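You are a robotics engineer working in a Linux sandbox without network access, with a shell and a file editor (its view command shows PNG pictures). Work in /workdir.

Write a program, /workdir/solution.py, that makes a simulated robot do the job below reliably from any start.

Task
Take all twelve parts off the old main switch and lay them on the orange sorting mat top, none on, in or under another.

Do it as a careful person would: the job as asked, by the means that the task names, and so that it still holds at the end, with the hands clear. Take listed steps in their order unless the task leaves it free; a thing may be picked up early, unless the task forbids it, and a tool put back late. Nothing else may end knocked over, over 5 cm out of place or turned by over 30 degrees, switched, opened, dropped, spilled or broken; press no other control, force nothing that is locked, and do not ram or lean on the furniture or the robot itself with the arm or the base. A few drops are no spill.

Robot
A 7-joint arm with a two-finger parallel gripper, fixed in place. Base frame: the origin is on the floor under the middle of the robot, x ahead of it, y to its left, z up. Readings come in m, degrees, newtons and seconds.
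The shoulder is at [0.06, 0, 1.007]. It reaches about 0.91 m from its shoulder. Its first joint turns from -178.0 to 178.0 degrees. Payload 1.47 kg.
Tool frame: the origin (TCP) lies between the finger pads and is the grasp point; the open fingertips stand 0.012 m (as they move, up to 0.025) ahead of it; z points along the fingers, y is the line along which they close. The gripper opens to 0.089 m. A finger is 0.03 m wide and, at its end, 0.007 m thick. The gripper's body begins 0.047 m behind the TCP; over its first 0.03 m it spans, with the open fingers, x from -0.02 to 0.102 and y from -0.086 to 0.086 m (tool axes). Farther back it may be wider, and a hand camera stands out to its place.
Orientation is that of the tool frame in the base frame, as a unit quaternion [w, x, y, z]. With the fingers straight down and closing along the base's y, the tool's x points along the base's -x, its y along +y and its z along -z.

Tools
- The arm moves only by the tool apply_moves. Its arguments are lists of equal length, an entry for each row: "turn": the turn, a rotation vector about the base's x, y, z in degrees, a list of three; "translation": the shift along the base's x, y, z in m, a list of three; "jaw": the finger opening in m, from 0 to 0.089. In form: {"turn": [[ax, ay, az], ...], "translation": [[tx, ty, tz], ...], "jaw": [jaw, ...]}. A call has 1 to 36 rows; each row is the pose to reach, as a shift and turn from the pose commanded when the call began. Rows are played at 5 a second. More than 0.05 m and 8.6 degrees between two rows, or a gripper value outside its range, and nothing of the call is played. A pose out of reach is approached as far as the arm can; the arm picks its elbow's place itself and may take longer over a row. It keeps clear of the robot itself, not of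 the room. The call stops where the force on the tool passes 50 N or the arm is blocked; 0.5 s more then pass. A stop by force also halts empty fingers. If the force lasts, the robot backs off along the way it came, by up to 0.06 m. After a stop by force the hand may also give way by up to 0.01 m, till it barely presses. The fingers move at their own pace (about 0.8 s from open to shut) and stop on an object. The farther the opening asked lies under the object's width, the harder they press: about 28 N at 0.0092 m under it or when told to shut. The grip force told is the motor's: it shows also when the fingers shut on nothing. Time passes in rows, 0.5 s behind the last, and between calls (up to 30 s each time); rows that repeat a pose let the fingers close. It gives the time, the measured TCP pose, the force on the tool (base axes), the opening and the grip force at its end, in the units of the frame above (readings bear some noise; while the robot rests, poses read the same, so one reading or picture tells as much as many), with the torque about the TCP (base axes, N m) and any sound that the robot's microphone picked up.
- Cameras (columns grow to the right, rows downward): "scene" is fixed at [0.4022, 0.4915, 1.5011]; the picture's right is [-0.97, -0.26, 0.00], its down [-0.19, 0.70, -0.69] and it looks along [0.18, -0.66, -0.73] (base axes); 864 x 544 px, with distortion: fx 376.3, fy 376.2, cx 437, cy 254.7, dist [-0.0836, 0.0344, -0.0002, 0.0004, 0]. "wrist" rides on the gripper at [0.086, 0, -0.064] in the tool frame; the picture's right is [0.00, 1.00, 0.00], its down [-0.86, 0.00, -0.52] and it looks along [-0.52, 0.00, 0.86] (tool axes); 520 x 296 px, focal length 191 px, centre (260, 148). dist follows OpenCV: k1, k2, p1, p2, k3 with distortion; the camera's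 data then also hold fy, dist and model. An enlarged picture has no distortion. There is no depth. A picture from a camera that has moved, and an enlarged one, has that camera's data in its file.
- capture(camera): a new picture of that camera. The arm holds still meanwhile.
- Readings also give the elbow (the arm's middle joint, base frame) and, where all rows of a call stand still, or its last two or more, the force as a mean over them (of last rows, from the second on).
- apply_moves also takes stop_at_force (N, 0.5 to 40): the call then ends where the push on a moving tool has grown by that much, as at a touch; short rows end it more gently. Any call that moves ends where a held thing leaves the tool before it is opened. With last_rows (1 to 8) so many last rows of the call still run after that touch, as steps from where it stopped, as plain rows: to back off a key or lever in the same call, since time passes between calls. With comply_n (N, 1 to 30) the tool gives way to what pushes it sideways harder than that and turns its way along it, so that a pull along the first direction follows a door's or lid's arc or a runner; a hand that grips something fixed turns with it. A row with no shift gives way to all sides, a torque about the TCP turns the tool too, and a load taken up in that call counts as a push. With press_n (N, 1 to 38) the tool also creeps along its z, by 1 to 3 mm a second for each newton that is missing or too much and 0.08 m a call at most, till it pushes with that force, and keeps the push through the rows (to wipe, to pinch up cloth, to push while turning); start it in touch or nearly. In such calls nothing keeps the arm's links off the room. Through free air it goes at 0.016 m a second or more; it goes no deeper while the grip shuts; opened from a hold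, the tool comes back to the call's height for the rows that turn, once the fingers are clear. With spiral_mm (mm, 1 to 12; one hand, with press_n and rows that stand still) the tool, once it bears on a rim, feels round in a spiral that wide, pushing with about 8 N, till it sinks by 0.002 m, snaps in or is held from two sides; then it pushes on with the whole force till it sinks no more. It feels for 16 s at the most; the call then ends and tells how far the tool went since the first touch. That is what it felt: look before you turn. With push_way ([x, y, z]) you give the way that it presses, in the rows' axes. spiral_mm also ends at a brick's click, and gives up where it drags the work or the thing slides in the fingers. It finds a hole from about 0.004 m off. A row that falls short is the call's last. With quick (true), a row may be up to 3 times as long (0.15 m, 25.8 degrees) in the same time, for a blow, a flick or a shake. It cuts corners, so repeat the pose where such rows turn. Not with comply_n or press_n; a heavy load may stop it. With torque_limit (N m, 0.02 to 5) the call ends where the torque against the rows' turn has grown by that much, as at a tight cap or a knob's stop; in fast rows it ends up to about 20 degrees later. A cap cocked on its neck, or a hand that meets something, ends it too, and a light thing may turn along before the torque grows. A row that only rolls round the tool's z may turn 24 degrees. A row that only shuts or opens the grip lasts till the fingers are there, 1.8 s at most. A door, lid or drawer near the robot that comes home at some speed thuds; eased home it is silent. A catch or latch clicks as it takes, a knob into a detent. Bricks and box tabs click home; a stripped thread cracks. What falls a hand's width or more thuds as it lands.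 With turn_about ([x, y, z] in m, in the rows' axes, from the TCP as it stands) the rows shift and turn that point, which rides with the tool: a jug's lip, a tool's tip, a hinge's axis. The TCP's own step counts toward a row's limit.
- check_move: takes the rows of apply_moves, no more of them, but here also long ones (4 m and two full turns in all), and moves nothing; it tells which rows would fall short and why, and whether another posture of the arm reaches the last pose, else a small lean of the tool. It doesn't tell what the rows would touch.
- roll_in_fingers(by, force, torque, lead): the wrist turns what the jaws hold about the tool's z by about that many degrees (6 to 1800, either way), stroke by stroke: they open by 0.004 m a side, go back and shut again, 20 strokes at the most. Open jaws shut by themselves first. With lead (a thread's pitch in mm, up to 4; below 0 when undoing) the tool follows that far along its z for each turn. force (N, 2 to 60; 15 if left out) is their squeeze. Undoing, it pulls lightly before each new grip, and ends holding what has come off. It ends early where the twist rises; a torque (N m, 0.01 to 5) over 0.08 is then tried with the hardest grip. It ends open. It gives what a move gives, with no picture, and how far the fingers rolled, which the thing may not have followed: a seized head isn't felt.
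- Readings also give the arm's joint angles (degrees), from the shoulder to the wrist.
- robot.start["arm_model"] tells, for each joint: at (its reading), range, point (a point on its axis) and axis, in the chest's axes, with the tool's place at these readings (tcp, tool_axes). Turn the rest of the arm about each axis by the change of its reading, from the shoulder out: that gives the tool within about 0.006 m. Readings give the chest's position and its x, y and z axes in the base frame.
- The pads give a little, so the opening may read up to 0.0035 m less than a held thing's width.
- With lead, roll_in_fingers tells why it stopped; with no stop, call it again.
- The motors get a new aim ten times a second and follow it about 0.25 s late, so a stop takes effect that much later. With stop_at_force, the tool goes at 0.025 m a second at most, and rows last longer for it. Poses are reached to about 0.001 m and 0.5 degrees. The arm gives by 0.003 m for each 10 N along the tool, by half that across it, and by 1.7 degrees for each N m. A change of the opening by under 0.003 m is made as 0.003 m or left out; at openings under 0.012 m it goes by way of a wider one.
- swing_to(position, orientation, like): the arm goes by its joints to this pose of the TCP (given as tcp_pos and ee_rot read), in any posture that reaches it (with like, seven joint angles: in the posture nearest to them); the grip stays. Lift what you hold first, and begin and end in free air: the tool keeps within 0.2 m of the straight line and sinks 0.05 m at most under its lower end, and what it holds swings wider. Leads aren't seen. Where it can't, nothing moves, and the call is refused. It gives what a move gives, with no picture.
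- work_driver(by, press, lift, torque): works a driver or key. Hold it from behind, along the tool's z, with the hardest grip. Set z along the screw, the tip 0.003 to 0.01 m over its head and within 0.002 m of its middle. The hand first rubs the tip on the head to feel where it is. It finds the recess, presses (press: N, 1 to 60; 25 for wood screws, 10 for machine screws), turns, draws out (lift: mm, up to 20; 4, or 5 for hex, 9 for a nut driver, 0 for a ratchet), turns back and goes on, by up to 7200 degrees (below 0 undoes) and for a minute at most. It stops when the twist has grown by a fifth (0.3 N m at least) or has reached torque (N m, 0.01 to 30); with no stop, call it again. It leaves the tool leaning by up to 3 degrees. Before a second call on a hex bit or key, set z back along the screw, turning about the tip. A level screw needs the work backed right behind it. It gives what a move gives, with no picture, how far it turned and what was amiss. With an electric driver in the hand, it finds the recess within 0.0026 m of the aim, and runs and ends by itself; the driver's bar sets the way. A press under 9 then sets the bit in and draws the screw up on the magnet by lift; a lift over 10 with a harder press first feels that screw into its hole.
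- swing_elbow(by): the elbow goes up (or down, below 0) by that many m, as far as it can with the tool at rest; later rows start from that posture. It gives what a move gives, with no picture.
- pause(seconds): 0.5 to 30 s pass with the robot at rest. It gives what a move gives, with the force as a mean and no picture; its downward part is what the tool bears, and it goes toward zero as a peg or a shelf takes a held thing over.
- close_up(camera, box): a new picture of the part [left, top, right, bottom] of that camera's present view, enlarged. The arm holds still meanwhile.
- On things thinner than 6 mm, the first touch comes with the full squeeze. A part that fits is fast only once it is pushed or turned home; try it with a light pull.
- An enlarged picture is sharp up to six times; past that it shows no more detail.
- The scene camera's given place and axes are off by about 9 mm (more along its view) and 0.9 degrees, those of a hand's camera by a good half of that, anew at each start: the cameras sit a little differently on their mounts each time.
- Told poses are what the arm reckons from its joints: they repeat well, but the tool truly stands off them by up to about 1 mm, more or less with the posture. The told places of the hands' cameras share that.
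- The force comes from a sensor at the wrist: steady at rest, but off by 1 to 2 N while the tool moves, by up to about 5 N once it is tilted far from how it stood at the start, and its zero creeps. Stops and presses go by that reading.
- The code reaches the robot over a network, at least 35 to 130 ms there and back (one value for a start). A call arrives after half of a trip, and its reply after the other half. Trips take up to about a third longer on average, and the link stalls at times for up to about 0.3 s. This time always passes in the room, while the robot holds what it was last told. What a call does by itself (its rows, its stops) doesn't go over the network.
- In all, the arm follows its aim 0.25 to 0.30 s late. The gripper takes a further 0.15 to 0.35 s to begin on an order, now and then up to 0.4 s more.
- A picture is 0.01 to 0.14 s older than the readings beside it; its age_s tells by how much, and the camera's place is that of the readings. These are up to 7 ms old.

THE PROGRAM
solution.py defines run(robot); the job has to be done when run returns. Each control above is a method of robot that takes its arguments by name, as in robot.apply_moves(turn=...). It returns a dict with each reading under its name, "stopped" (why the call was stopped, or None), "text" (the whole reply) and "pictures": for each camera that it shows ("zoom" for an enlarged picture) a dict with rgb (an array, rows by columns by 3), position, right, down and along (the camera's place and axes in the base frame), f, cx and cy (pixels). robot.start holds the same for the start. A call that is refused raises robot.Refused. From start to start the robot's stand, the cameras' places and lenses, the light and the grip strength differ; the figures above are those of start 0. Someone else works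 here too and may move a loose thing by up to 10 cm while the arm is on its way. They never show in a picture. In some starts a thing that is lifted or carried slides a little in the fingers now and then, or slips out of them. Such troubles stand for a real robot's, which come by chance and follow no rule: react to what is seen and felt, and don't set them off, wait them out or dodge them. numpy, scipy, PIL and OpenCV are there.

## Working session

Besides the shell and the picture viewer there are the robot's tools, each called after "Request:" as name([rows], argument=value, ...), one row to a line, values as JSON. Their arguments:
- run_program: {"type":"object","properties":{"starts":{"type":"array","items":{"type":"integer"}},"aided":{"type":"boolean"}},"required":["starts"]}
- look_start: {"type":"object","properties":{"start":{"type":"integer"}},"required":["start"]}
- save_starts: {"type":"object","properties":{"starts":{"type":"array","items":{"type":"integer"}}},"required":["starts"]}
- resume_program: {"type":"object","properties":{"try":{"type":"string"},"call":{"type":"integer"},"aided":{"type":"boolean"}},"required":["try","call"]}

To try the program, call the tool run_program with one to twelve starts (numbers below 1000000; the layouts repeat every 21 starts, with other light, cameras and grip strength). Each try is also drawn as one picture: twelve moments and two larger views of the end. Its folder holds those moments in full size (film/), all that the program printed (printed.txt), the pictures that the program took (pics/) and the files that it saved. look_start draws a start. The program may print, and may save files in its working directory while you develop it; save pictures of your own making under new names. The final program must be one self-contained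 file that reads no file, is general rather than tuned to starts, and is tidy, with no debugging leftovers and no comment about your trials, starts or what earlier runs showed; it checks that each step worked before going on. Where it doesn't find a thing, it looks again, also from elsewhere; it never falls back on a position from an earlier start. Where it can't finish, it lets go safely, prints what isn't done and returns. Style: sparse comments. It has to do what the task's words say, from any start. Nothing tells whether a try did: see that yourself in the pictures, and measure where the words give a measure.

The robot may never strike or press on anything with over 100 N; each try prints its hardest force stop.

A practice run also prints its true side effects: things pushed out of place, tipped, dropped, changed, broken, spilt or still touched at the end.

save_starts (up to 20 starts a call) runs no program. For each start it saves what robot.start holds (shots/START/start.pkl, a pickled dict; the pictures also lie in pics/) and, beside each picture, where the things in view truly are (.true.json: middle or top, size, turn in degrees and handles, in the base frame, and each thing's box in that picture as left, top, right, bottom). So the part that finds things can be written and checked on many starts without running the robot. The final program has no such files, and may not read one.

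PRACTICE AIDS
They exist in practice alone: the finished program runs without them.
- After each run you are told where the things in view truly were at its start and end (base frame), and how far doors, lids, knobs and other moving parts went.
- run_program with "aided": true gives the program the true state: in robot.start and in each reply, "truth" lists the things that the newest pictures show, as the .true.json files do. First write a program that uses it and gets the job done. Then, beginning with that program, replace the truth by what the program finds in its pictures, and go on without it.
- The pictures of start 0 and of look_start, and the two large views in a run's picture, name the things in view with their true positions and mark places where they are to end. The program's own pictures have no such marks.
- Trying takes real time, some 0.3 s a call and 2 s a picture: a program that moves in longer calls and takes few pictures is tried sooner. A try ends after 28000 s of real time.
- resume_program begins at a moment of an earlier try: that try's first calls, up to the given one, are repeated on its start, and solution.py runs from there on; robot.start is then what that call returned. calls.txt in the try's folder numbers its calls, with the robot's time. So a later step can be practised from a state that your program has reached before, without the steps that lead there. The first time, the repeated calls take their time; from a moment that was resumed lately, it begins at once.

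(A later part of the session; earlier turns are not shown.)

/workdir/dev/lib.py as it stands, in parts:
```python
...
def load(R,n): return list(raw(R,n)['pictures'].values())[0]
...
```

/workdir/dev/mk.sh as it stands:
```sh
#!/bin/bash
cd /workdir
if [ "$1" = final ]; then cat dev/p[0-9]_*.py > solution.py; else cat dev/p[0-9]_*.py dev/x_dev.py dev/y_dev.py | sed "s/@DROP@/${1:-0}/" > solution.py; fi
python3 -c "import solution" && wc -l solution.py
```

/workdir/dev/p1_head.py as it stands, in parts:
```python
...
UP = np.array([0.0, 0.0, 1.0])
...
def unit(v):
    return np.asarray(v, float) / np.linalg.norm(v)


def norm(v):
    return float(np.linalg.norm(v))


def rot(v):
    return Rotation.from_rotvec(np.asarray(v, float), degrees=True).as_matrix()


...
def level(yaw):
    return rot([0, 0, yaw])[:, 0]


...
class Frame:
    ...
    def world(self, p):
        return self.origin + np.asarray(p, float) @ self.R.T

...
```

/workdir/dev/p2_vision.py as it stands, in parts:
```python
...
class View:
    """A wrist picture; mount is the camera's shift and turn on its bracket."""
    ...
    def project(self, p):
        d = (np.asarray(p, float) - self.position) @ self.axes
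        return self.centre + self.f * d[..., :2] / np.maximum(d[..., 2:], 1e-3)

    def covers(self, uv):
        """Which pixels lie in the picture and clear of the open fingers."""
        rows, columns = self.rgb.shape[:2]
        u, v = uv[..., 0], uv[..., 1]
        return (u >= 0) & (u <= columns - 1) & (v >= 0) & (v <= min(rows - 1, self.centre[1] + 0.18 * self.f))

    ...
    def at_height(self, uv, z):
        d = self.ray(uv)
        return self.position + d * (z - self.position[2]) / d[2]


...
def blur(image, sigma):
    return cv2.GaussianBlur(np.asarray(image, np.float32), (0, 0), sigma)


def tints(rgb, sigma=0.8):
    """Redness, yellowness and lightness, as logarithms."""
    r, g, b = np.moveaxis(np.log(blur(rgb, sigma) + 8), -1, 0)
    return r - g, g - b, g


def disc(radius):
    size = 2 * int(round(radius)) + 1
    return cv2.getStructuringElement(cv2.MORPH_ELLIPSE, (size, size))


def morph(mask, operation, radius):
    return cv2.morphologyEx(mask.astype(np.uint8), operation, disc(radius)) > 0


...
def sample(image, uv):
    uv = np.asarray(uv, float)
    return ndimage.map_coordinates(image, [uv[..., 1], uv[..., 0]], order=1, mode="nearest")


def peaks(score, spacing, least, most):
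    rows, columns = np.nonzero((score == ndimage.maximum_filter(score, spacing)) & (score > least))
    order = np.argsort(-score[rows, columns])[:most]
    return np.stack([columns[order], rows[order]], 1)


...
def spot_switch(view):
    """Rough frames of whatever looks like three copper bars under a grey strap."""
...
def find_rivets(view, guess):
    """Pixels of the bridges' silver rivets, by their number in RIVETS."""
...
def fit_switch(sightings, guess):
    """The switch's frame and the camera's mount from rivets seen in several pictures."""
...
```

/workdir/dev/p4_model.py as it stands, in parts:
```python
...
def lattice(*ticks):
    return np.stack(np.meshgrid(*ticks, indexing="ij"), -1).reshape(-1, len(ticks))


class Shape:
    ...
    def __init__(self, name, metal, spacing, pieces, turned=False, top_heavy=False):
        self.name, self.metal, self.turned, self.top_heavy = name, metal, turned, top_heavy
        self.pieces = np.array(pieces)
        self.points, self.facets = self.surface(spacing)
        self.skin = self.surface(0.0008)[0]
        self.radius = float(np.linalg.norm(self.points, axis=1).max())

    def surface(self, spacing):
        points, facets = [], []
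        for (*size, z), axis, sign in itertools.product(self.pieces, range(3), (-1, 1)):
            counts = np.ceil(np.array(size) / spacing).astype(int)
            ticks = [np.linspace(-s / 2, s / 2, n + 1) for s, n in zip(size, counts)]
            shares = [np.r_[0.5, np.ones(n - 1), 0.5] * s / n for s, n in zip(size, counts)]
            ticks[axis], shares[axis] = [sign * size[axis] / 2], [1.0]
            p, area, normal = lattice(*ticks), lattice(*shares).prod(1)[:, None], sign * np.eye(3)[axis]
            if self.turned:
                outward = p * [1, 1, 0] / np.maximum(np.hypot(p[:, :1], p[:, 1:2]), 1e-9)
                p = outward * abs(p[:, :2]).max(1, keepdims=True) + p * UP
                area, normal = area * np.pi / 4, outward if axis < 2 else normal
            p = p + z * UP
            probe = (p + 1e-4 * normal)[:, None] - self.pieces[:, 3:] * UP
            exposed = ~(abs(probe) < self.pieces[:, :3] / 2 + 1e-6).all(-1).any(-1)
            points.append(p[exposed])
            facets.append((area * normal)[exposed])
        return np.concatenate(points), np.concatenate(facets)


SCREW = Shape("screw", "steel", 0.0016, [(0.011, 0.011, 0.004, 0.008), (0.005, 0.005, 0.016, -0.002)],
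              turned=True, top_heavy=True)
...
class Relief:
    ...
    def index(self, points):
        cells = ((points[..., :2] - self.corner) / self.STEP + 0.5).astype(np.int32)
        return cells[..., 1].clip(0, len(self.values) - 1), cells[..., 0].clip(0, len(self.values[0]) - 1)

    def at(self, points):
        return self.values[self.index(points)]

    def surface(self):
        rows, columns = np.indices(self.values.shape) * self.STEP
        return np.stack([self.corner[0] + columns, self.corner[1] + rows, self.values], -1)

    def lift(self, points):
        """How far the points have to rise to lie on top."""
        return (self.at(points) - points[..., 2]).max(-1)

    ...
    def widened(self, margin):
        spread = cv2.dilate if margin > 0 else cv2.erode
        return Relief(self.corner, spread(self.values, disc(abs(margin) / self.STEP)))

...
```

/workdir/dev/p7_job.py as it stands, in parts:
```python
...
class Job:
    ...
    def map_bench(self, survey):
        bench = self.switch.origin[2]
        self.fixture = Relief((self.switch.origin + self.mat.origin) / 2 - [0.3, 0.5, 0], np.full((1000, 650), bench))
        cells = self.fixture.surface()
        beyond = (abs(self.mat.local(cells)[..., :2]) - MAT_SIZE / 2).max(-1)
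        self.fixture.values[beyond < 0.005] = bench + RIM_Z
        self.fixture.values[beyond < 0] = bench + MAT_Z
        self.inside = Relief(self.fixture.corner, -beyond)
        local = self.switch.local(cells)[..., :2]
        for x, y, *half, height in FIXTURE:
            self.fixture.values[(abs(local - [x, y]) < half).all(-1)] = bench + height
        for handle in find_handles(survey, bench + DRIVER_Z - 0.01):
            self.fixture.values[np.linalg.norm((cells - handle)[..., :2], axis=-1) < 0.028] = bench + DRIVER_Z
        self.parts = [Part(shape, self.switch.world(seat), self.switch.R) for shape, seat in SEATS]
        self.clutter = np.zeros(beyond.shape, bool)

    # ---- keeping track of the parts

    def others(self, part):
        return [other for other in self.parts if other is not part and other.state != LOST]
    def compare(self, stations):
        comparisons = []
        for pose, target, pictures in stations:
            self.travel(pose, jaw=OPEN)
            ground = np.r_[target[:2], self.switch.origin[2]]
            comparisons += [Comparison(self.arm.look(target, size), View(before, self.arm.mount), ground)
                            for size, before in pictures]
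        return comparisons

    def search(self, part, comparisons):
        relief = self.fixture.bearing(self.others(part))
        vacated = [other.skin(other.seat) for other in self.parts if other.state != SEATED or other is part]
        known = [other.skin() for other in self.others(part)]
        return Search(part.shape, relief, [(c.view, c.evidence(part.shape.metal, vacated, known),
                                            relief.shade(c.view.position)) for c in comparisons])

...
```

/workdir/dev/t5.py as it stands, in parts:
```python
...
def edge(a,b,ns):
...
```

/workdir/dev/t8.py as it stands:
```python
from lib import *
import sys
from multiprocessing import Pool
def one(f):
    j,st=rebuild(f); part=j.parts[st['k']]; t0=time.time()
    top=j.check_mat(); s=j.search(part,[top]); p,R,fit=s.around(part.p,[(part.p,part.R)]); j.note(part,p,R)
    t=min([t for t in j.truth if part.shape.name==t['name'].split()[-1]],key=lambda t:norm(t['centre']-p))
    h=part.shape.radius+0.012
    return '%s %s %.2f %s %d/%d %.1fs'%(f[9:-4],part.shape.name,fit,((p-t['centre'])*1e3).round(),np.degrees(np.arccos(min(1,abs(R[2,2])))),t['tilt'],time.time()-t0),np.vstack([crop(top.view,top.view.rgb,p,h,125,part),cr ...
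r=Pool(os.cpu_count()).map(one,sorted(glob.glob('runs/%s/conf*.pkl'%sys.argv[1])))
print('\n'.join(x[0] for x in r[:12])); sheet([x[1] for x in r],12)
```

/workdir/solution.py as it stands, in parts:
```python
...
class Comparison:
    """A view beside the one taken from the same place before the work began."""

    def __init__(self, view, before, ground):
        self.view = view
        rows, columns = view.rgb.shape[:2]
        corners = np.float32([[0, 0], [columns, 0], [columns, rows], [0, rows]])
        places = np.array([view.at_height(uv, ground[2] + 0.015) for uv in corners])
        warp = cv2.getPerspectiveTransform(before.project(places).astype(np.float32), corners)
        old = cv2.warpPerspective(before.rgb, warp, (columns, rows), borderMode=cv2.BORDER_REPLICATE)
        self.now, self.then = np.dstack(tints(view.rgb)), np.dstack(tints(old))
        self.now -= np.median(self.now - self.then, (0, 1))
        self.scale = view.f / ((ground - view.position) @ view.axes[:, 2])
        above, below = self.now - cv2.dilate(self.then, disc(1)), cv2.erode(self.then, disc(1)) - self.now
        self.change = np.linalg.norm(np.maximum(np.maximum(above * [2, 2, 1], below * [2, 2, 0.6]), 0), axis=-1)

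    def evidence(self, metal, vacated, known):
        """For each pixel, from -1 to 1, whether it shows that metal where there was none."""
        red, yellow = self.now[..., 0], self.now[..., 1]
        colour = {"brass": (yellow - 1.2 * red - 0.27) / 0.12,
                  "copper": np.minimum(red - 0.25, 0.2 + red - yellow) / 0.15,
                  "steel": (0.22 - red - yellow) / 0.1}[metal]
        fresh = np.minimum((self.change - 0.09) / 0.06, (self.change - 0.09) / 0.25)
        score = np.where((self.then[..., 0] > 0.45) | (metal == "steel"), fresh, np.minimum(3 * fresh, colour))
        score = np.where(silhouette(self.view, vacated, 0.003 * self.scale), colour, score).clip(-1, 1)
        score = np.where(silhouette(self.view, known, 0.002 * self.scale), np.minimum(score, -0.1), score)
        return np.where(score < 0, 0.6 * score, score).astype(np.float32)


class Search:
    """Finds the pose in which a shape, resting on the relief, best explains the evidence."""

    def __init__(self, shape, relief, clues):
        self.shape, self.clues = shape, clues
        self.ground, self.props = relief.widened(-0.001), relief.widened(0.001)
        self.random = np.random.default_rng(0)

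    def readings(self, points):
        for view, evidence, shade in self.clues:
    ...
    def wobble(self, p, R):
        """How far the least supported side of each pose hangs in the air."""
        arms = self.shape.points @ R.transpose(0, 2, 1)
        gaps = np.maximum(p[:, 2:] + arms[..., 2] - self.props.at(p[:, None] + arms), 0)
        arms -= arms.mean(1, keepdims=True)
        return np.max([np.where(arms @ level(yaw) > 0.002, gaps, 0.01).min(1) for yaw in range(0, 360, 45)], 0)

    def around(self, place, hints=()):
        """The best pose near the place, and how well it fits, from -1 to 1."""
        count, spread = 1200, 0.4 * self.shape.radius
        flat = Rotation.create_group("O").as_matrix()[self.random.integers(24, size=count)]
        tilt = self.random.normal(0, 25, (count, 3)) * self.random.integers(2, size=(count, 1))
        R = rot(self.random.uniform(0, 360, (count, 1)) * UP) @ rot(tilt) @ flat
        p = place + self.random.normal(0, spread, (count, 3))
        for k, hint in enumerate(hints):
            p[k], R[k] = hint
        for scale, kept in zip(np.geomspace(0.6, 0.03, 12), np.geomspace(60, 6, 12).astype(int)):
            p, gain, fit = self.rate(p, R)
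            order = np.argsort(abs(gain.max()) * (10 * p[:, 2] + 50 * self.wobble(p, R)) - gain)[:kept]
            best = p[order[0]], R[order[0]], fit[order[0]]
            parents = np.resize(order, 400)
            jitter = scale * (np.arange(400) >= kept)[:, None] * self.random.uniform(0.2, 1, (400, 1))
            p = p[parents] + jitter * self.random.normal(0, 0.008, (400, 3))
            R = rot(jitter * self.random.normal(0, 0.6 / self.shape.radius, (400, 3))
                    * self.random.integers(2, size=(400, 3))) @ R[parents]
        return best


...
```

View /workdir/m.png

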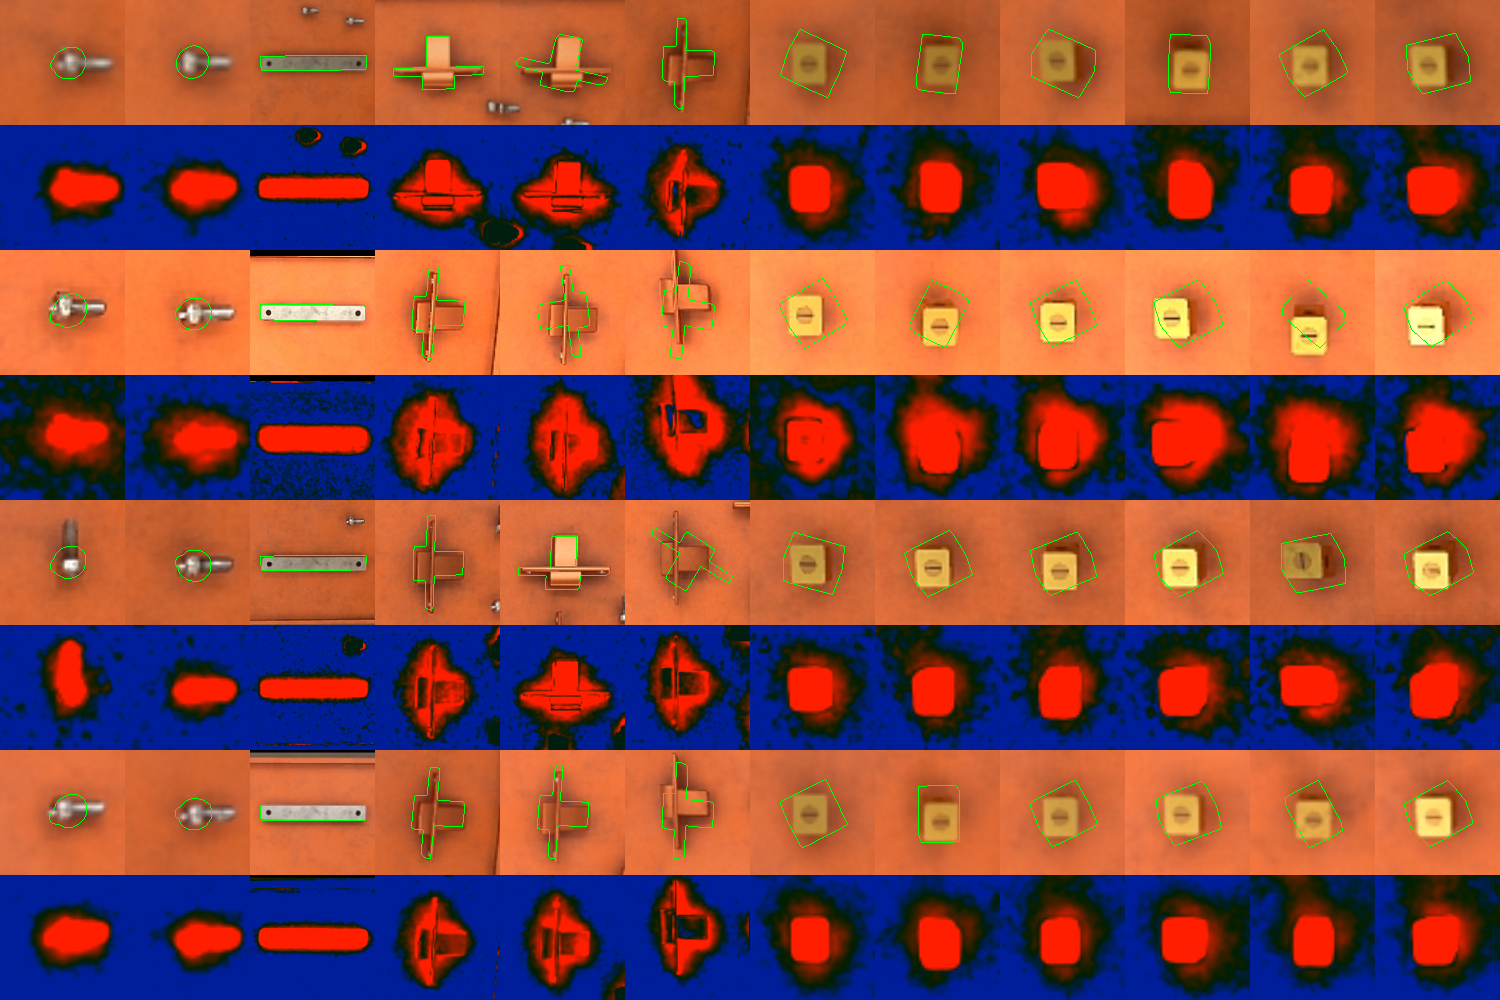

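```bash
cd /workdir; python3 - <<'EOF'
s=open('/workdir/dev/p4_model.py').read()
old=s[s.index("            if self.turned:\n"):s.index("SCREW = Shape")]
new='''            probe = (p + z * UP + 1e-4 * normal)[:, None] - self.pieces[:, 3:] * UP
            exposed = ~(abs(probe) < self.pieces[:, :3] / 2 + 1e-6).all(-1).any(-1)
            if self.turned:
                outward = p * [1, 1, 0] / np.maximum(np.hypot(p[:, :1], p[:, 1:2]), 1e-9)
                p = outward * abs(p[:, :2]).max(1, keepdims=True) + p * UP
                area, normal = area * np.pi / 4, outward if axis < 2 else normal
            points.append(p[exposed] + z * UP)
            facets.append((area * normal)[exposed])
        return np.concatenate(points), np.concatenate(facets)

    def edges(self, spacing):
        """Short stretches of the edges as rows of (middle, span, the two normals that meet there)."""
        stretches = []
        for x, y, height, z in self.pieces:
            ring = [level(yaw) if self.turned else np.sign(level(yaw))
                    for yaw in range(45, 405, 30 if self.turned else 90)]
            ring, rise = np.array(ring) * [x / 2, y / 2, 0] + (z - height / 2) * UP, height * UP
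            walls = np.cross(ring - np.roll(ring, 1, 0), UP)
            for k, corner in enumerate(ring):
                last = ring[k - 1]
                for a, b, other in ((last, corner, -UP), (last + rise, corner + rise, UP),
                                    (last, last + rise, walls[k - 1])):
                    count = int(np.ceil(norm(b - a) / spacing))
                    stretches += [(a + (b - a) * (i + 0.5) / count, (b - a) / count, walls[k], other)
                                  for i in range(count)]
        return np.array(stretches).transpose(1, 0, 2)


'''
s=s.replace(old,new).replace("        self.skin = self.surface","        self.rims, self.spans, *self.normals = self.edges(2 * spacing)\n        self.skin = self.surface")
open('/workdir/dev/p4_model.py','w').write(s)
EOF
cat > dev/p5_search.py <<'EOF'
# ---------------------------------------------------------------- finding parts again

def silhouette(view, clouds, margin):
    mask = np.zeros(view.rgb.shape[:2], np.uint8)
    for cloud in clouds:
        uv = np.round(view.project(cloud)).astype(int)
        u, v = uv[view.covers(uv)].T
        mask[v, u] = 1
    return morph(morph(mask, cv2.MORPH_CLOSE, 2), cv2.MORPH_DILATE, margin)


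def edge_field(rgb):
    """Sharp edges as complex numbers of size up to 1, at twice the angle of the edge."""
    down, right = np.gradient(np.log(blur(rgb, 0.7) + 20), axis=(0, 1))
    field = ((down - 1j * right) ** 2).mean(-1)
    field /= np.sqrt(abs(field) + 0.015 ** 2) * np.sqrt(abs(field) + 0.07 ** 2)
    return blur(field.real, 0.6) + 1j * blur(field.imag, 0.6)


class Comparison:
    """A view beside the one taken from the same place before the work began."""

    def __init__(self, view, before, ground):
        self.view, self.edges = view, edge_field(view.rgb)
        rows, columns = view.rgb.shape[:2]
        corners = np.float32([[0, 0], [columns, 0], [columns, rows], [0, rows]])
        places = np.array([view.at_height(uv, ground[2] + 0.015) for uv in corners])
        warp = cv2.getPerspectiveTransform(before.project(places).astype(np.float32), corners)
        old = cv2.warpPerspective(before.rgb, warp, (columns, rows), borderMode=cv2.BORDER_REPLICATE)
        self.now, self.then = np.dstack(tints(view.rgb)), np.dstack(tints(old))
        self.now -= np.median(self.now - self.then, (0, 1))
        self.scale = view.f / ((ground - view.position) @ view.axes[:, 2])
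        above, below = self.now - cv2.dilate(self.then, disc(1)), cv2.erode(self.then, disc(1)) - self.now
        self.change = np.linalg.norm(np.maximum(np.maximum(above * [2, 2, 1], below * [2, 2, 0.6]), 0), axis=-1)
        self.change *= cv2.warpPerspective(np.ones((rows, columns)), warp, (columns, rows)) == 1

    def evidence(self, metal, vacated, known):
        """For each pixel, from -1 to 1, whether it shows that metal where there was none; and its edges."""
        red, yellow = self.now[..., 0], self.now[..., 1]
        colour = {"brass": (yellow - 1.2 * red - 0.27) / 0.12,
                  "copper": np.minimum(red - 0.25, 0.2 + red - yellow) / 0.15,
                  "steel": (0.22 - red - yellow) / 0.1}[metal]
        fresh = np.minimum((self.change - 0.09) / 0.06, (self.change - 0.09) / 0.25).clip(-1, 1)
        orange = self.then[..., 0] > 0.3
        if metal == "copper":
            score = np.where(orange, 0.4 * fresh, np.minimum(3 * fresh, colour))
        else:
            score = np.maximum(np.minimum(3 * fresh, colour), np.where(orange | (metal == "steel"), 0.4 * fresh - 0.1, -1))
        score = np.where(silhouette(self.view, vacated, 0.003 * self.scale), colour, score).clip(-1, 1)
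        score = np.where(silhouette(self.view, known, 0.002 * self.scale), np.minimum(score, -0.1), score)
        near = morph(score > 0.05, cv2.MORPH_DILATE, 2)
        return np.where(score < 0, 0.6 * score, score), self.edges * near


class Search:
    """Finds the pose in which a shape, resting on the relief, best explains the evidence."""

    def __init__(self, shape, relief, clues):
        self.shape, self.clues = shape, clues
        self.ground, self.props = relief.widened(-0.001), relief.widened(0.001)
        self.random = np.random.default_rng(0)

    @staticmethod
    def read(view, shade, image, points):
        uv = (view.project(points) + 0.5).astype(np.int32)
        seen = view.covers(uv) & (points[..., 2] > shade.at(points) - 0.002)
        return seen, seen * image[uv[..., 1] * seen, uv[..., 0] * seen]

    def likely_places(self):
        points = self.ground.surface()[::2, ::2] + 0.005 * UP
        count, total = np.sum([self.read(view, shade, evidence, points) for view, shade, evidence, _ in self.clues], 0)
        heat = blur(np.maximum(total / (count + 1), 0), self.shape.radius / 0.006)
        return [points[v, u] for u, v in peaks(heat, 11, 0.01, 4)]

    def rate(self, p, R):
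        """Lets the poses down on the relief; gives their places, what they explain, and that as a share."""
        shape, turn = self.shape, R.transpose(0, 2, 1)
        arms = shape.points @ turn
        p = p + self.ground.lift(p[:, None] + arms)[:, None] * UP
        points, rims, spans = p[:, None] + arms, p[:, None] + shape.rims @ turn, shape.spans @ turn
        gain, most = np.zeros(len(p)), np.full(len(p), 1e-4)
        for view, shade, evidence, edges in self.clues:
            sight = unit(view.position - p[0]) @ R
            area = np.maximum(sight @ shape.facets.T, 0)
            seen, value = self.read(view, shade, evidence, points)
            gain, most = gain + (area * value).sum(1), most + (area * seen).sum(1)
            depth = (p[0] - view.position) @ view.axes
            strokes = spans @ (view.axes @ [1, 1j, -(depth[0] + 1j * depth[1]) / depth[2]]) + 1e-9
            band = 0.005 * abs(strokes) * ((sight @ shape.normals[0].T) * (sight @ shape.normals[1].T) < 0)
            seen, value = self.read(view, shade, edges, rims)
            gain += (band * (value * strokes.conj() / strokes).real).sum(1)
            most += (band * seen).sum(1)
        return p, gain, gain / most

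    def wobble(self, p, R):
        """How far the least supported side of each pose hangs in the air."""
        arms = self.shape.points @ R.transpose(0, 2, 1)
        gaps = np.maximum(p[:, 2:] + arms[..., 2] - self.props.at(p[:, None] + arms), 0)
        arms -= arms.mean(1, keepdims=True)
        return np.max([np.where(arms @ level(yaw) > 0.002, gaps, 0.01).min(1) for yaw in range(0, 360, 45)], 0)

    def around(self, place, hints=()):
        """The best pose near the place, and how well it fits, from -1 to 1."""
        count, random = 2400, self.random
        flat = Rotation.create_group("O").as_matrix()[random.integers(24, size=count)]
        tilt = random.normal(0, 25, (count, 3)) * random.integers(2, size=(count, 1))
        R = rot(random.uniform(0, 360, (count, 1)) * UP) @ rot(tilt) @ flat
        p = place + random.normal(0, 0.25 * self.shape.radius, (count, 3))
        for k, hint in enumerate(hints):
            p[k], R[k] = hint
        families = count
        for scale, kept in zip(np.geomspace(0.6, 0.06, 16), np.geomspace(60, 2, 16).astype(int)):
            p, gain, fit = self.rate(p, R)
            merit = gain - abs(gain.max()) * (5 * p[:, 2] + 30 * self.wobble(p, R))
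            heads = merit.reshape(-1, families).argmax(0) * families + np.arange(families)
            heads = heads[np.argsort(-merit[heads])[:kept]]
            best, families = (p[heads[0]], R[heads[0]], fit[heads[0]]), kept
            parents = np.tile(heads, 200 // kept + 8)
            jitter = scale * random.normal(size=(2, len(parents), 3)) * random.integers(2, size=(2, len(parents), 3))
            jitter[:, :kept] = 0
            p, R = p[parents] + 0.006 * jitter[0], R[parents] @ rot(30 * jitter[1])
        return best


EOF
python3 - <<'EOF'
s=open('/workdir/dev/p7_job.py').read()
s=s.replace('''[(c.view, c.evidence(part.shape.metal, vacated, known),
                                            relief.shade(c.view.position)) for c in comparisons])''','''[(c.view, relief.shade(c.view.position),
                                            *c.evidence(part.shape.metal, vacated, known)) for c in comparisons])''')
open('/workdir/dev/p7_job.py','w').write(s)
EOF
sed -i 's/s.clues\[0\]\[1\]/s.clues[0][2]/' dev/t8.py; OMP_NUM_THREADS=1 python3 dev/t8.py '012_*'; dev/mk.sh 0.4
```

```text
start0/conf040 screw 0.38 [1. 1. 1.] 77/79 0.9s
start0/conf057 screw 0.38 [ 0. -2.  1.] 79/78 1.1s
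start0/conf066 strap 0.52 [-1.  1.  1.] 0/0 1.2s
start0/conf075 bridge 0.57 [-0. -0.  1.] 86/87 1.5s
start0/conf084 bridge 0.49 [-1.  1.  0.] 88/87 1.3s
start0/conf094 bridge 0.38 [0. 2. 0.] 87/87 1.5s
start0/conf105 terminal 0.63 [0. 1. 1.] 3/0 1.0s
start0/conf114 terminal 0.60 [-0.  0.  1.] 0/0 1.1s
start0/conf125 terminal 0.50 [ 1. -1. -3.] 89/0 1.3s
start0/conf136 terminal 0.69 [-1.  0.  1.] 0/0 1.6s
start0/conf145 terminal 0.68 [-1.  1.  1.] 0/0 1.5s
start0/conf154 terminal 0.66 [0. 1. 1.] 0/0 1.6s
1143 solution.py
```

View /workdir/m.png

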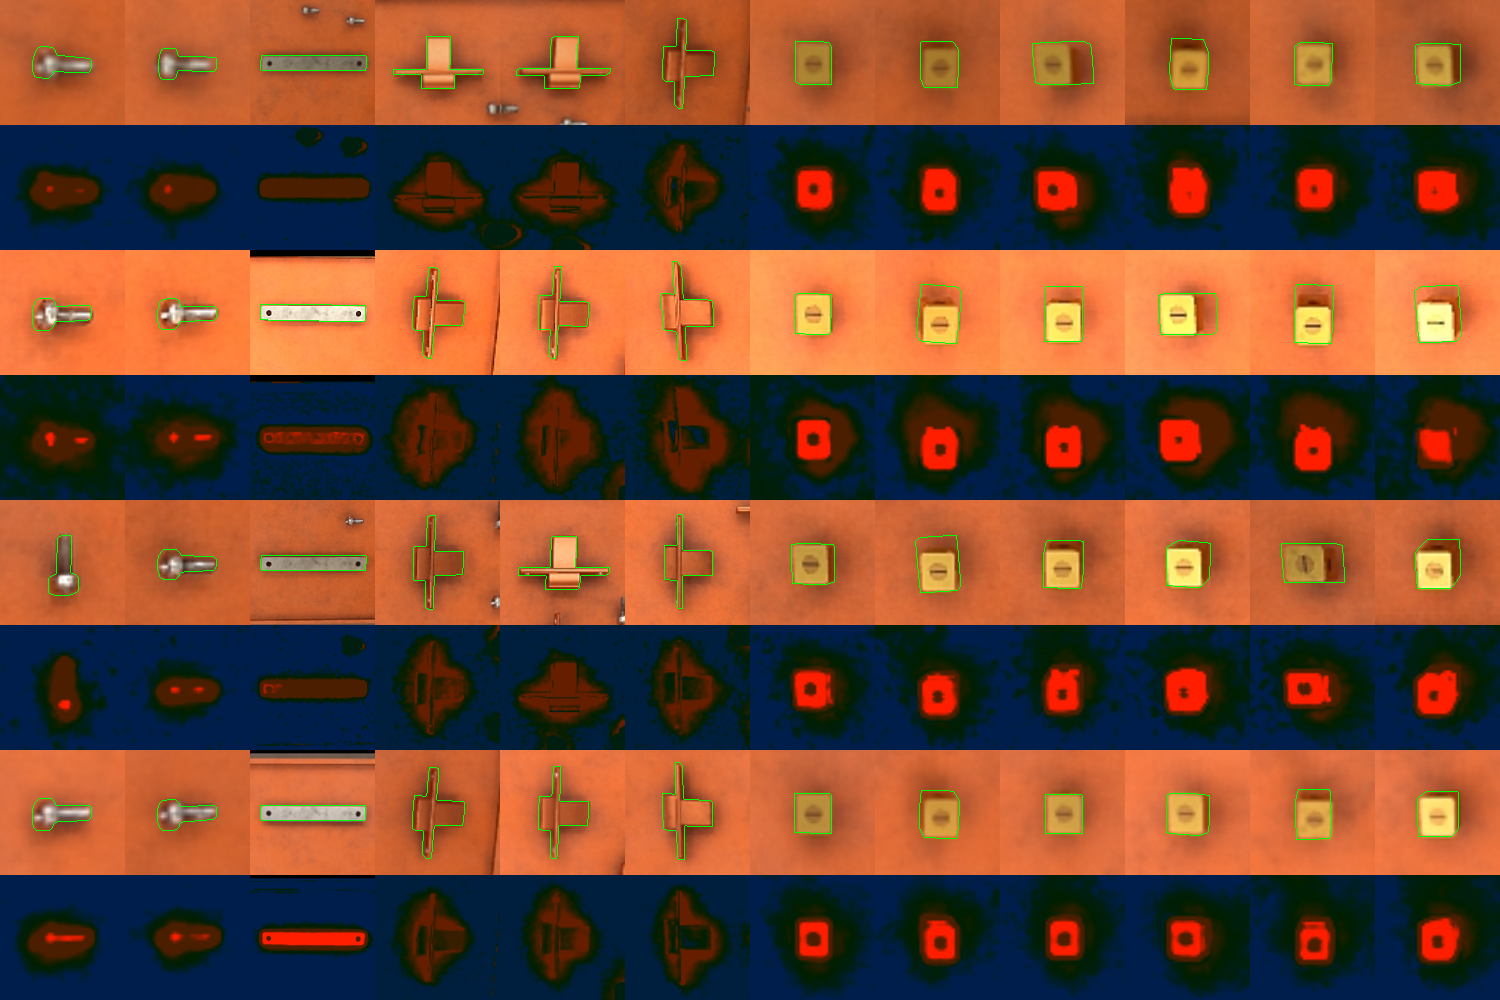

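```bash
cd /workdir; cat > dev/t9.py <<'EOF'
from lib import *
reg=dict(strap=lattice(np.linspace(-.005,.005,5),np.linspace(-.04,.04,30),[.064]),plate=lattice([-.053,-.05,.05,.053],np.linspace(-.06,.06,30),[.006]),cer=lattice([-.03,-.02,.02,.03],[-.05,-.046,.046,.05],[.03]),
  bench=lattice(np.linspace(-.05,.05,20),[-.1,-.105],[0]),card=lattice(np.linspace(-.05,.05,20),[.1,.11],[0]),cu=lattice([-.019,.019],[-.033,-.03,-.027,-.003,0,.003,.027,.03,.033],[.045]))
for R in sorted(glob.glob('runs/008_*')):
    g=spot_switch(View(load(R,'survey'),np.zeros(6)))[0]; mount=np.zeros(6); sg=[]
    for i in range(5):
        p=load(R,f's{i}z'); r=find_rivets(View(p,mount),g)
        if r: sg.append((p,r)); g,mount,e=fit_switch(sg,g)
    v=View(load(R,'s0z'),mount); T=tints(v.rgb)
    print(R[9:].ljust(8),' '.join('%s %.2f %.2f %3d |'%(k,*[np.median(sample(t,v.project(g.world(P)))) for t in (T[0],T[1],np.exp(T[2]))]) for k,P in reg.items()))
EOF
python3 dev/t9.py
```

```text
start0   strap 0.06 0.14 128 | plate 0.08 0.15 107 | cer 0.09 0.25 145 | bench 0.14 0.24 101 | card 0.32 0.43 104 | cu 0.65 0.63 108 |
start10  strap 0.02 0.09 158 | plate 0.04 0.09 132 | cer 0.06 0.19 177 | bench 0.11 0.19 125 | card 0.28 0.38 128 | cu 0.58 0.56 132 |
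start11  strap 0.07 0.07 115 | plate 0.09 0.11  90 | cer 0.11 0.20 143 | bench 0.17 0.21  94 | card 0.32 0.36 101 | cu 0.69 0.59  85 |
start12  strap 0.06 0.05 125 | plate 0.07 0.07 105 | cer 0.09 0.16 140 | bench 0.14 0.18  93 | card 0.31 0.35 100 | cu 0.63 0.54 103 |
start2   strap 0.08 0.10 146 | plate 0.11 0.11 107 | cer 0.12 0.21 157 | bench 0.17 0.21 112 | card 0.34 0.39 113 | cu 0.66 0.59 115 |
start3   strap 0.05 0.09 134 | plate 0.07 0.10 104 | cer 0.10 0.20 147 | bench 0.14 0.20 100 | card 0.32 0.38 104 | cu 0.64 0.59 100 |
start4   strap 0.07 0.06 151 | plate 0.08 0.07 126 | cer 0.10 0.17 169 | bench 0.16 0.17 117 | card 0.32 0.34 121 | cu 0.63 0.55 124 |
start5   strap 0.01 0.07 157 | plate 0.02 0.08 130 | cer 0.05 0.18 176 | bench 0.10 0.18 123 | card 0.27 0.36 128 | cu 0.57 0.55 132 |
start6   strap 0.14 0.17 142 | plate 0.16 0.17 115 | cer 0.18 0.27 157 | bench 0.23 0.27 109 | card 0.40 0.46 113 | cu 0.71 0.66 115 |
start7   strap 0.02 0.06 147 | plate 0.04 0.07 120 | cer 0.06 0.17 160 | bench 0.10 0.17 114 | card 0.27 0.36 118 | cu 0.59 0.55 118 |
start8   strap 0.08 0.16 157 | plate 0.08 0.16 144 | cer 0.12 0.27 187 | bench 0.18 0.29 130 | card 0.33 0.45 130 | cu 0.66 0.65 129 |
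start9   strap 0.07 0.09 132 | plate 0.08 0.09 110 | cer 0.10 0.19 147 | bench 0.15 0.19 104 | card 0.32 0.37 106 | cu 0.64 0.57 111 |
```

```bash
cd /workdir; python3 - <<'EOF'
s=open('/workdir/dev/p5_search.py').read()
old=s[s.index('        colour = {"brass"'):s.index("        score = np.where(silhouette(self.view, vacated")]
new='''        on_mat = self.then[..., 0] > 0.4
        colour = {"brass": (yellow - 1.2 * red - 0.23) / 0.12,
                  "copper": np.minimum(red - 0.27, 0.2 + red - yellow) / 0.15,
                  "steel": (0.07 - red - yellow) / 0.06}[metal]
        fresh = np.minimum((self.change - 0.09) / 0.06, (self.change - 0.09) / 0.25).clip(-1, 1)
        score = np.maximum(np.minimum(3 * fresh, colour), 0.4 * fresh - 0.1)
        if metal == "copper":
            score[on_mat] = 0.4 * fresh[on_mat]
'''
s=s.replace(old,new).replace("def __init__(self, view, before, ground):","def __init__(self, view, before, ground, grey):").replace("np.dstack(tints(view.rgb)), np.dstack(tints(old))","np.dstack(tints(view.rgb)) - grey, np.dstack(tints(old)) - grey")
open('/workdir/dev/p5_search.py','w').write(s)
s=open('/workdir/dev/p7_job.py').read()
s=s.replace("View(before, self.arm.mount), ground)","View(before, self.arm.mount), ground, self.grey)")
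s=s.replace('''        self.clutter = np.zeros(beyond.shape, bool)
''','''        self.clutter = np.zeros(beyond.shape, bool)
        top = View(self.stations[0][2][0][1], self.arm.mount)
        plate = top.project(self.switch.world(lattice([-0.051, 0.051], np.linspace(-0.06, 0.06, 40), [0.006])))
        self.grey = np.float32([np.median(sample(tint, plate)) for tint in tints(top.rgb)])
''')
open('/workdir/dev/p7_job.py','w').write(s)
EOF
dev/mk.sh 0.4
```

```text
1145 solution.py
```

Request:
run_program(starts=[1,0,3,6,8], aided=true)

```text
start 1: the program ran to its end; ended at 1661 s after 563 calls; force stops 0; side effects: none; picture: runs/013_start1/film.png
truly, at the start (base frame, m): orange sorting mat top top [0.615, -0.335, 0.754], turned -90.0 degrees; steel strap middle [0.63, -0.05, 0.81], turned -90.0 degrees; brass terminal middle [0.603, -0.02, 0.781], turned -90.0 degrees; brass terminal middle [0.603, -0.05, 0.781], turned -90.0 degrees; brass terminal middle [0.603, -0.08, 0.781], turned -90.0 degrees; brass terminal middle [0.657, -0.02, 0.781], turned -90.0 degrees; brass terminal middle [0.657, -0.05, 0.781], turned -90.0 degrees; brass terminal middle [0.657, -0.08, 0.781], turned -90.0 degrees; copper bridge middle [0.63, -0.02, 0.788], turned -90.0 degrees; copper bridge middle [0.63, -0.05, 0.788], turned -90.0 degrees; copper bridge middle [0.63, -0.08, 0.788], turned -90.0 degrees; strap screw middle [0.63, 0.003, 0.808], turned -90.0 degrees; strap screw middle [0.63, -0.103, 0.808], turned -90.0 degrees; yellow cross screwdriver middle [0.633, 0.126, 0.862], turned -109.0 degrees; casing middle [0.762, 0.49, 0.759], turned -95.0 degrees
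truly, at the end (base frame, m): orange sorting mat top top [0.615, -0.335, 0.754], turned -90.0 degrees; steel strap middle [0.684, -0.344, 0.758], turned -88.0 degrees; brass terminal middle [0.54, -0.382, 0.761], turned -90.0 degrees; brass terminal middle [0.714, -0.236, 0.765], turned -90.0 degrees; brass terminal middle [0.63, -0.404, 0.765], turned -90.0 degrees; brass terminal middle [0.612, -0.354, 0.762], turned 0.0 degrees; brass terminal middle [0.64, -0.202, 0.765], turned -97.0 degrees; brass terminal middle [0.53, -0.263, 0.762], turned -93.0 degrees; copper bridge middle [0.62, -0.242, 0.76], turned -85.0 degrees; copper bridge middle [0.564, -0.45, 0.76], turned -90.0 degrees; copper bridge middle [0.575, -0.306, 0.772], turned -1.0 degrees; strap screw middle [0.63, -0.458, 0.758], turned 175.0 degrees; strap screw middle [0.697, -0.459, 0.758], turned 178.0 degrees; wire brush middle [0.92, -0.25, 0.77], turned -20.0 degrees

start 0: the program ran to its end; ended at 1688 s after 572 calls; force stops 0; side effects: none; picture: runs/013_start0/film.png
truly, at the start (base frame, m): orange sorting mat top top [0.715, -0.185, 0.754], turned -90.0 degrees; steel strap middle [0.73, 0.1, 0.81], turned -90.0 degrees; brass terminal middle [0.703, 0.13, 0.781], turned -90.0 degrees; brass terminal middle [0.703, 0.1, 0.781], turned -90.0 degrees; brass terminal middle [0.703, 0.07, 0.781], turned -90.0 degrees; copper bridge middle [0.73, 0.13, 0.788], turned -90.0 degrees; copper bridge middle [0.73, 0.1, 0.788], turned -90.0 degrees; copper bridge middle [0.73, 0.07, 0.788], turned -90.0 degrees
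truly, at the end (base frame, m): orange sorting mat top top [0.715, -0.185, 0.754], turned -90.0 degrees; steel strap middle [0.718, -0.255, 0.758], turned -90.0 degrees; brass terminal middle [0.772, -0.087, 0.761], turned -90.0 degrees; brass terminal middle [0.651, -0.244, 0.762], turned -90.0 degrees; brass terminal middle [0.824, -0.086, 0.765], turned -90.0 degrees; brass terminal middle [0.652, -0.201, 0.765], turned 90.0 degrees; brass terminal middle [0.76, -0.152, 0.765], turned -90.0 degrees; brass terminal middle [0.717, -0.067, 0.765], turned -90.0 degrees; copper bridge middle [0.652, -0.299, 0.76], turned -91.0 degrees; copper bridge middle [0.703, -0.043, 0.772], turned -90.0 degrees; copper bridge middle [0.803, -0.291, 0.76], turned -180.0 degrees; strap screw middle [0.693, -0.154, 0.758], turned 125.0 degrees; strap screw middle [0.76, -0.308, 0.758], turned 177.0 degrees

start 3: the program ran to its end; ended at 2616 s after 931 calls; force stops 0; side effects: none; picture: runs/013_start3/film.png
truly, at the start (base frame, m): orange sorting mat top top [0.715, -0.335, 0.754], turned -90.0 degrees; steel strap middle [0.73, -0.05, 0.81], turned -90.0 degrees; brass terminal middle [0.703, -0.02, 0.781], turned -90.0 degrees; brass terminal middle [0.703, -0.05, 0.781], turned -90.0 degrees; brass terminal middle [0.703, -0.08, 0.781], turned -90.0 degrees; copper bridge middle [0.73, -0.02, 0.788], turned -90.0 degrees; copper bridge middle [0.73, -0.05, 0.788], turned -90.0 degrees; copper bridge middle [0.73, -0.08, 0.788], turned -90.0 degrees; yellow cross screwdriver middle [0.733, 0.126, 0.862], turned -109.0 degrees
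truly, at the end (base frame, m): orange sorting mat top top [0.715, -0.335, 0.754], turned -90.0 degrees; steel strap middle [0.707, -0.448, 0.758], turned 0.0 degrees; brass terminal middle [0.641, -0.285, 0.765], turned -90.0 degrees; brass terminal middle [0.634, -0.34, 0.765], turned -90.0 degrees; brass terminal middle [0.653, -0.394, 0.765], turned -90.0 degrees; brass terminal middle [0.652, -0.216, 0.765], turned -90.0 degrees; brass terminal middle [0.73, -0.208, 0.761], turned -83.0 degrees; brass terminal middle [0.683, -0.346, 0.765], turned -90.0 degrees; copper bridge middle [0.8, -0.4, 0.76], turned 0.0 degrees; copper bridge middle [0.713, -0.273, 0.771], turned 89.0 degrees; copper bridge middle [0.714, -0.277, 0.76], turned -91.0 degrees; strap screw middle [0.745, -0.364, 0.758], turned 52.0 degrees; strap screw middle [0.725, -0.242, 0.758], turned -6.0 degrees

start 6: the program ran to its end; ended at 1554 s after 510 calls; force stops 0; side effects: none; picture: runs/013_start6/film.png
truly, at the start (base frame, m): orange sorting mat top top [0.665, -0.235, 0.754], turned -90.0 degrees; steel strap middle [0.68, 0.05, 0.81], turned -90.0 degrees; brass terminal middle [0.653, 0.08, 0.781], turned -90.0 degrees; brass terminal middle [0.653, 0.05, 0.781], turned -90.0 degrees; brass terminal middle [0.653, 0.02, 0.781], turned -90.0 degrees; brass terminal middle [0.707, 0.08, 0.781], turned -90.0 degrees; brass terminal middle [0.707, 0.05, 0.781], turned -90.0 degrees; brass terminal middle [0.707, 0.02, 0.781], turned -90.0 degrees; copper bridge middle [0.68, 0.08, 0.788], turned -90.0 degrees; copper bridge middle [0.68, 0.05, 0.788], turned -90.0 degrees; copper bridge middle [0.68, 0.02, 0.788], turned -90.0 degrees; yellow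 cross screwdriver middle [0.683, 0.226, 0.862], turned -109.0 degrees
truly, at the end (base frame, m): orange sorting mat top top [0.665, -0.235, 0.754], turned -90.0 degrees; steel strap middle [0.703, -0.305, 0.758], turned -90.0 degrees; brass terminal middle [0.613, -0.294, 0.765], turned -90.0 degrees; brass terminal middle [0.661, -0.191, 0.762], turned -89.0 degrees; brass terminal middle [0.564, -0.348, 0.765], turned 0.0 degrees; brass terminal middle [0.763, -0.138, 0.765], turned -90.0 degrees; brass terminal middle [0.655, -0.294, 0.765], turned -90.0 degrees; brass terminal middle [0.727, -0.21, 0.765], turned -90.0 degrees; copper bridge middle [0.612, -0.245, 0.76], turned -90.0 degrees; copper bridge middle [0.752, -0.289, 0.76], turned 0.0 degrees; copper bridge middle [0.631, -0.348, 0.772], turned -90.0 degrees; strap screw middle [0.744, -0.356, 0.758], turned 177.0 degrees; strap screw middle [0.718, -0.126, 0.758], turned -105.0 degrees

start 8: the program ran to its end; ended at 1508 s after 523 calls; force stops 0; side effects: none; picture: runs/013_start8/film.png
truly, at the start (base frame, m): orange sorting mat top top [0.565, -0.185, 0.754], turned -90.0 degrees; steel strap middle [0.58, 0.1, 0.81], turned -90.0 degrees; brass terminal middle [0.553, 0.13, 0.781], turned -90.0 degrees; brass terminal middle [0.553, 0.1, 0.781], turned -90.0 degrees; brass terminal middle [0.553, 0.07, 0.781], turned -90.0 degrees; brass terminal middle [0.607, 0.13, 0.781], turned -90.0 degrees; brass terminal middle [0.607, 0.1, 0.781], turned -90.0 degrees; brass terminal middle [0.607, 0.07, 0.781], turned -90.0 degrees; copper bridge middle [0.58, 0.13, 0.788], turned -90.0 degrees; copper bridge middle [0.58, 0.1, 0.788], turned -90.0 degrees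; copper bridge middle [0.58, 0.07, 0.788], turned -90.0 degrees; strap screw middle [0.58, 0.153, 0.808], turned -90.0 degrees; strap screw middle [0.58, 0.047, 0.808], turned -90.0 degrees; yellow cross screwdriver middle [0.583, 0.276, 0.862], turned -109.0 degrees
truly, at the end (base frame, m): orange sorting mat top top [0.565, -0.185, 0.754], turned -90.0 degrees; steel strap middle [0.611, -0.256, 0.758], turned -90.0 degrees; brass terminal middle [0.553, 0.13, 0.781], turned -90.0 degrees; brass terminal middle [0.532, -0.04, 0.761], turned 93.0 degrees; brass terminal middle [0.644, -0.082, 0.761], turned -90.0 degrees; brass terminal middle [0.475, -0.291, 0.765], turned -90.0 degrees; brass terminal middle [0.607, 0.1, 0.781], turned -90.0 degrees; brass terminal middle [0.663, -0.257, 0.765], turned -90.0 degrees; copper bridge middle [0.545, -0.246, 0.76], turned -90.0 degrees; copper bridge middle [0.647, -0.151, 0.76], turned -90.0 degrees; copper bridge middle [0.544, -0.314, 0.76], turned -90.0 degrees; strap screw middle [0.65, -0.312, 0.758], turned 147.0 degrees; strap screw middle [0.589, -0.051, 0.758], turned -45.0 degrees; yellow cross screwdriver middle [0.583, 0.276, 0.862], turned -109.0 degrees; wire brush middle [0.87, -0.1, 0.77], turned -20.0 degrees
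```

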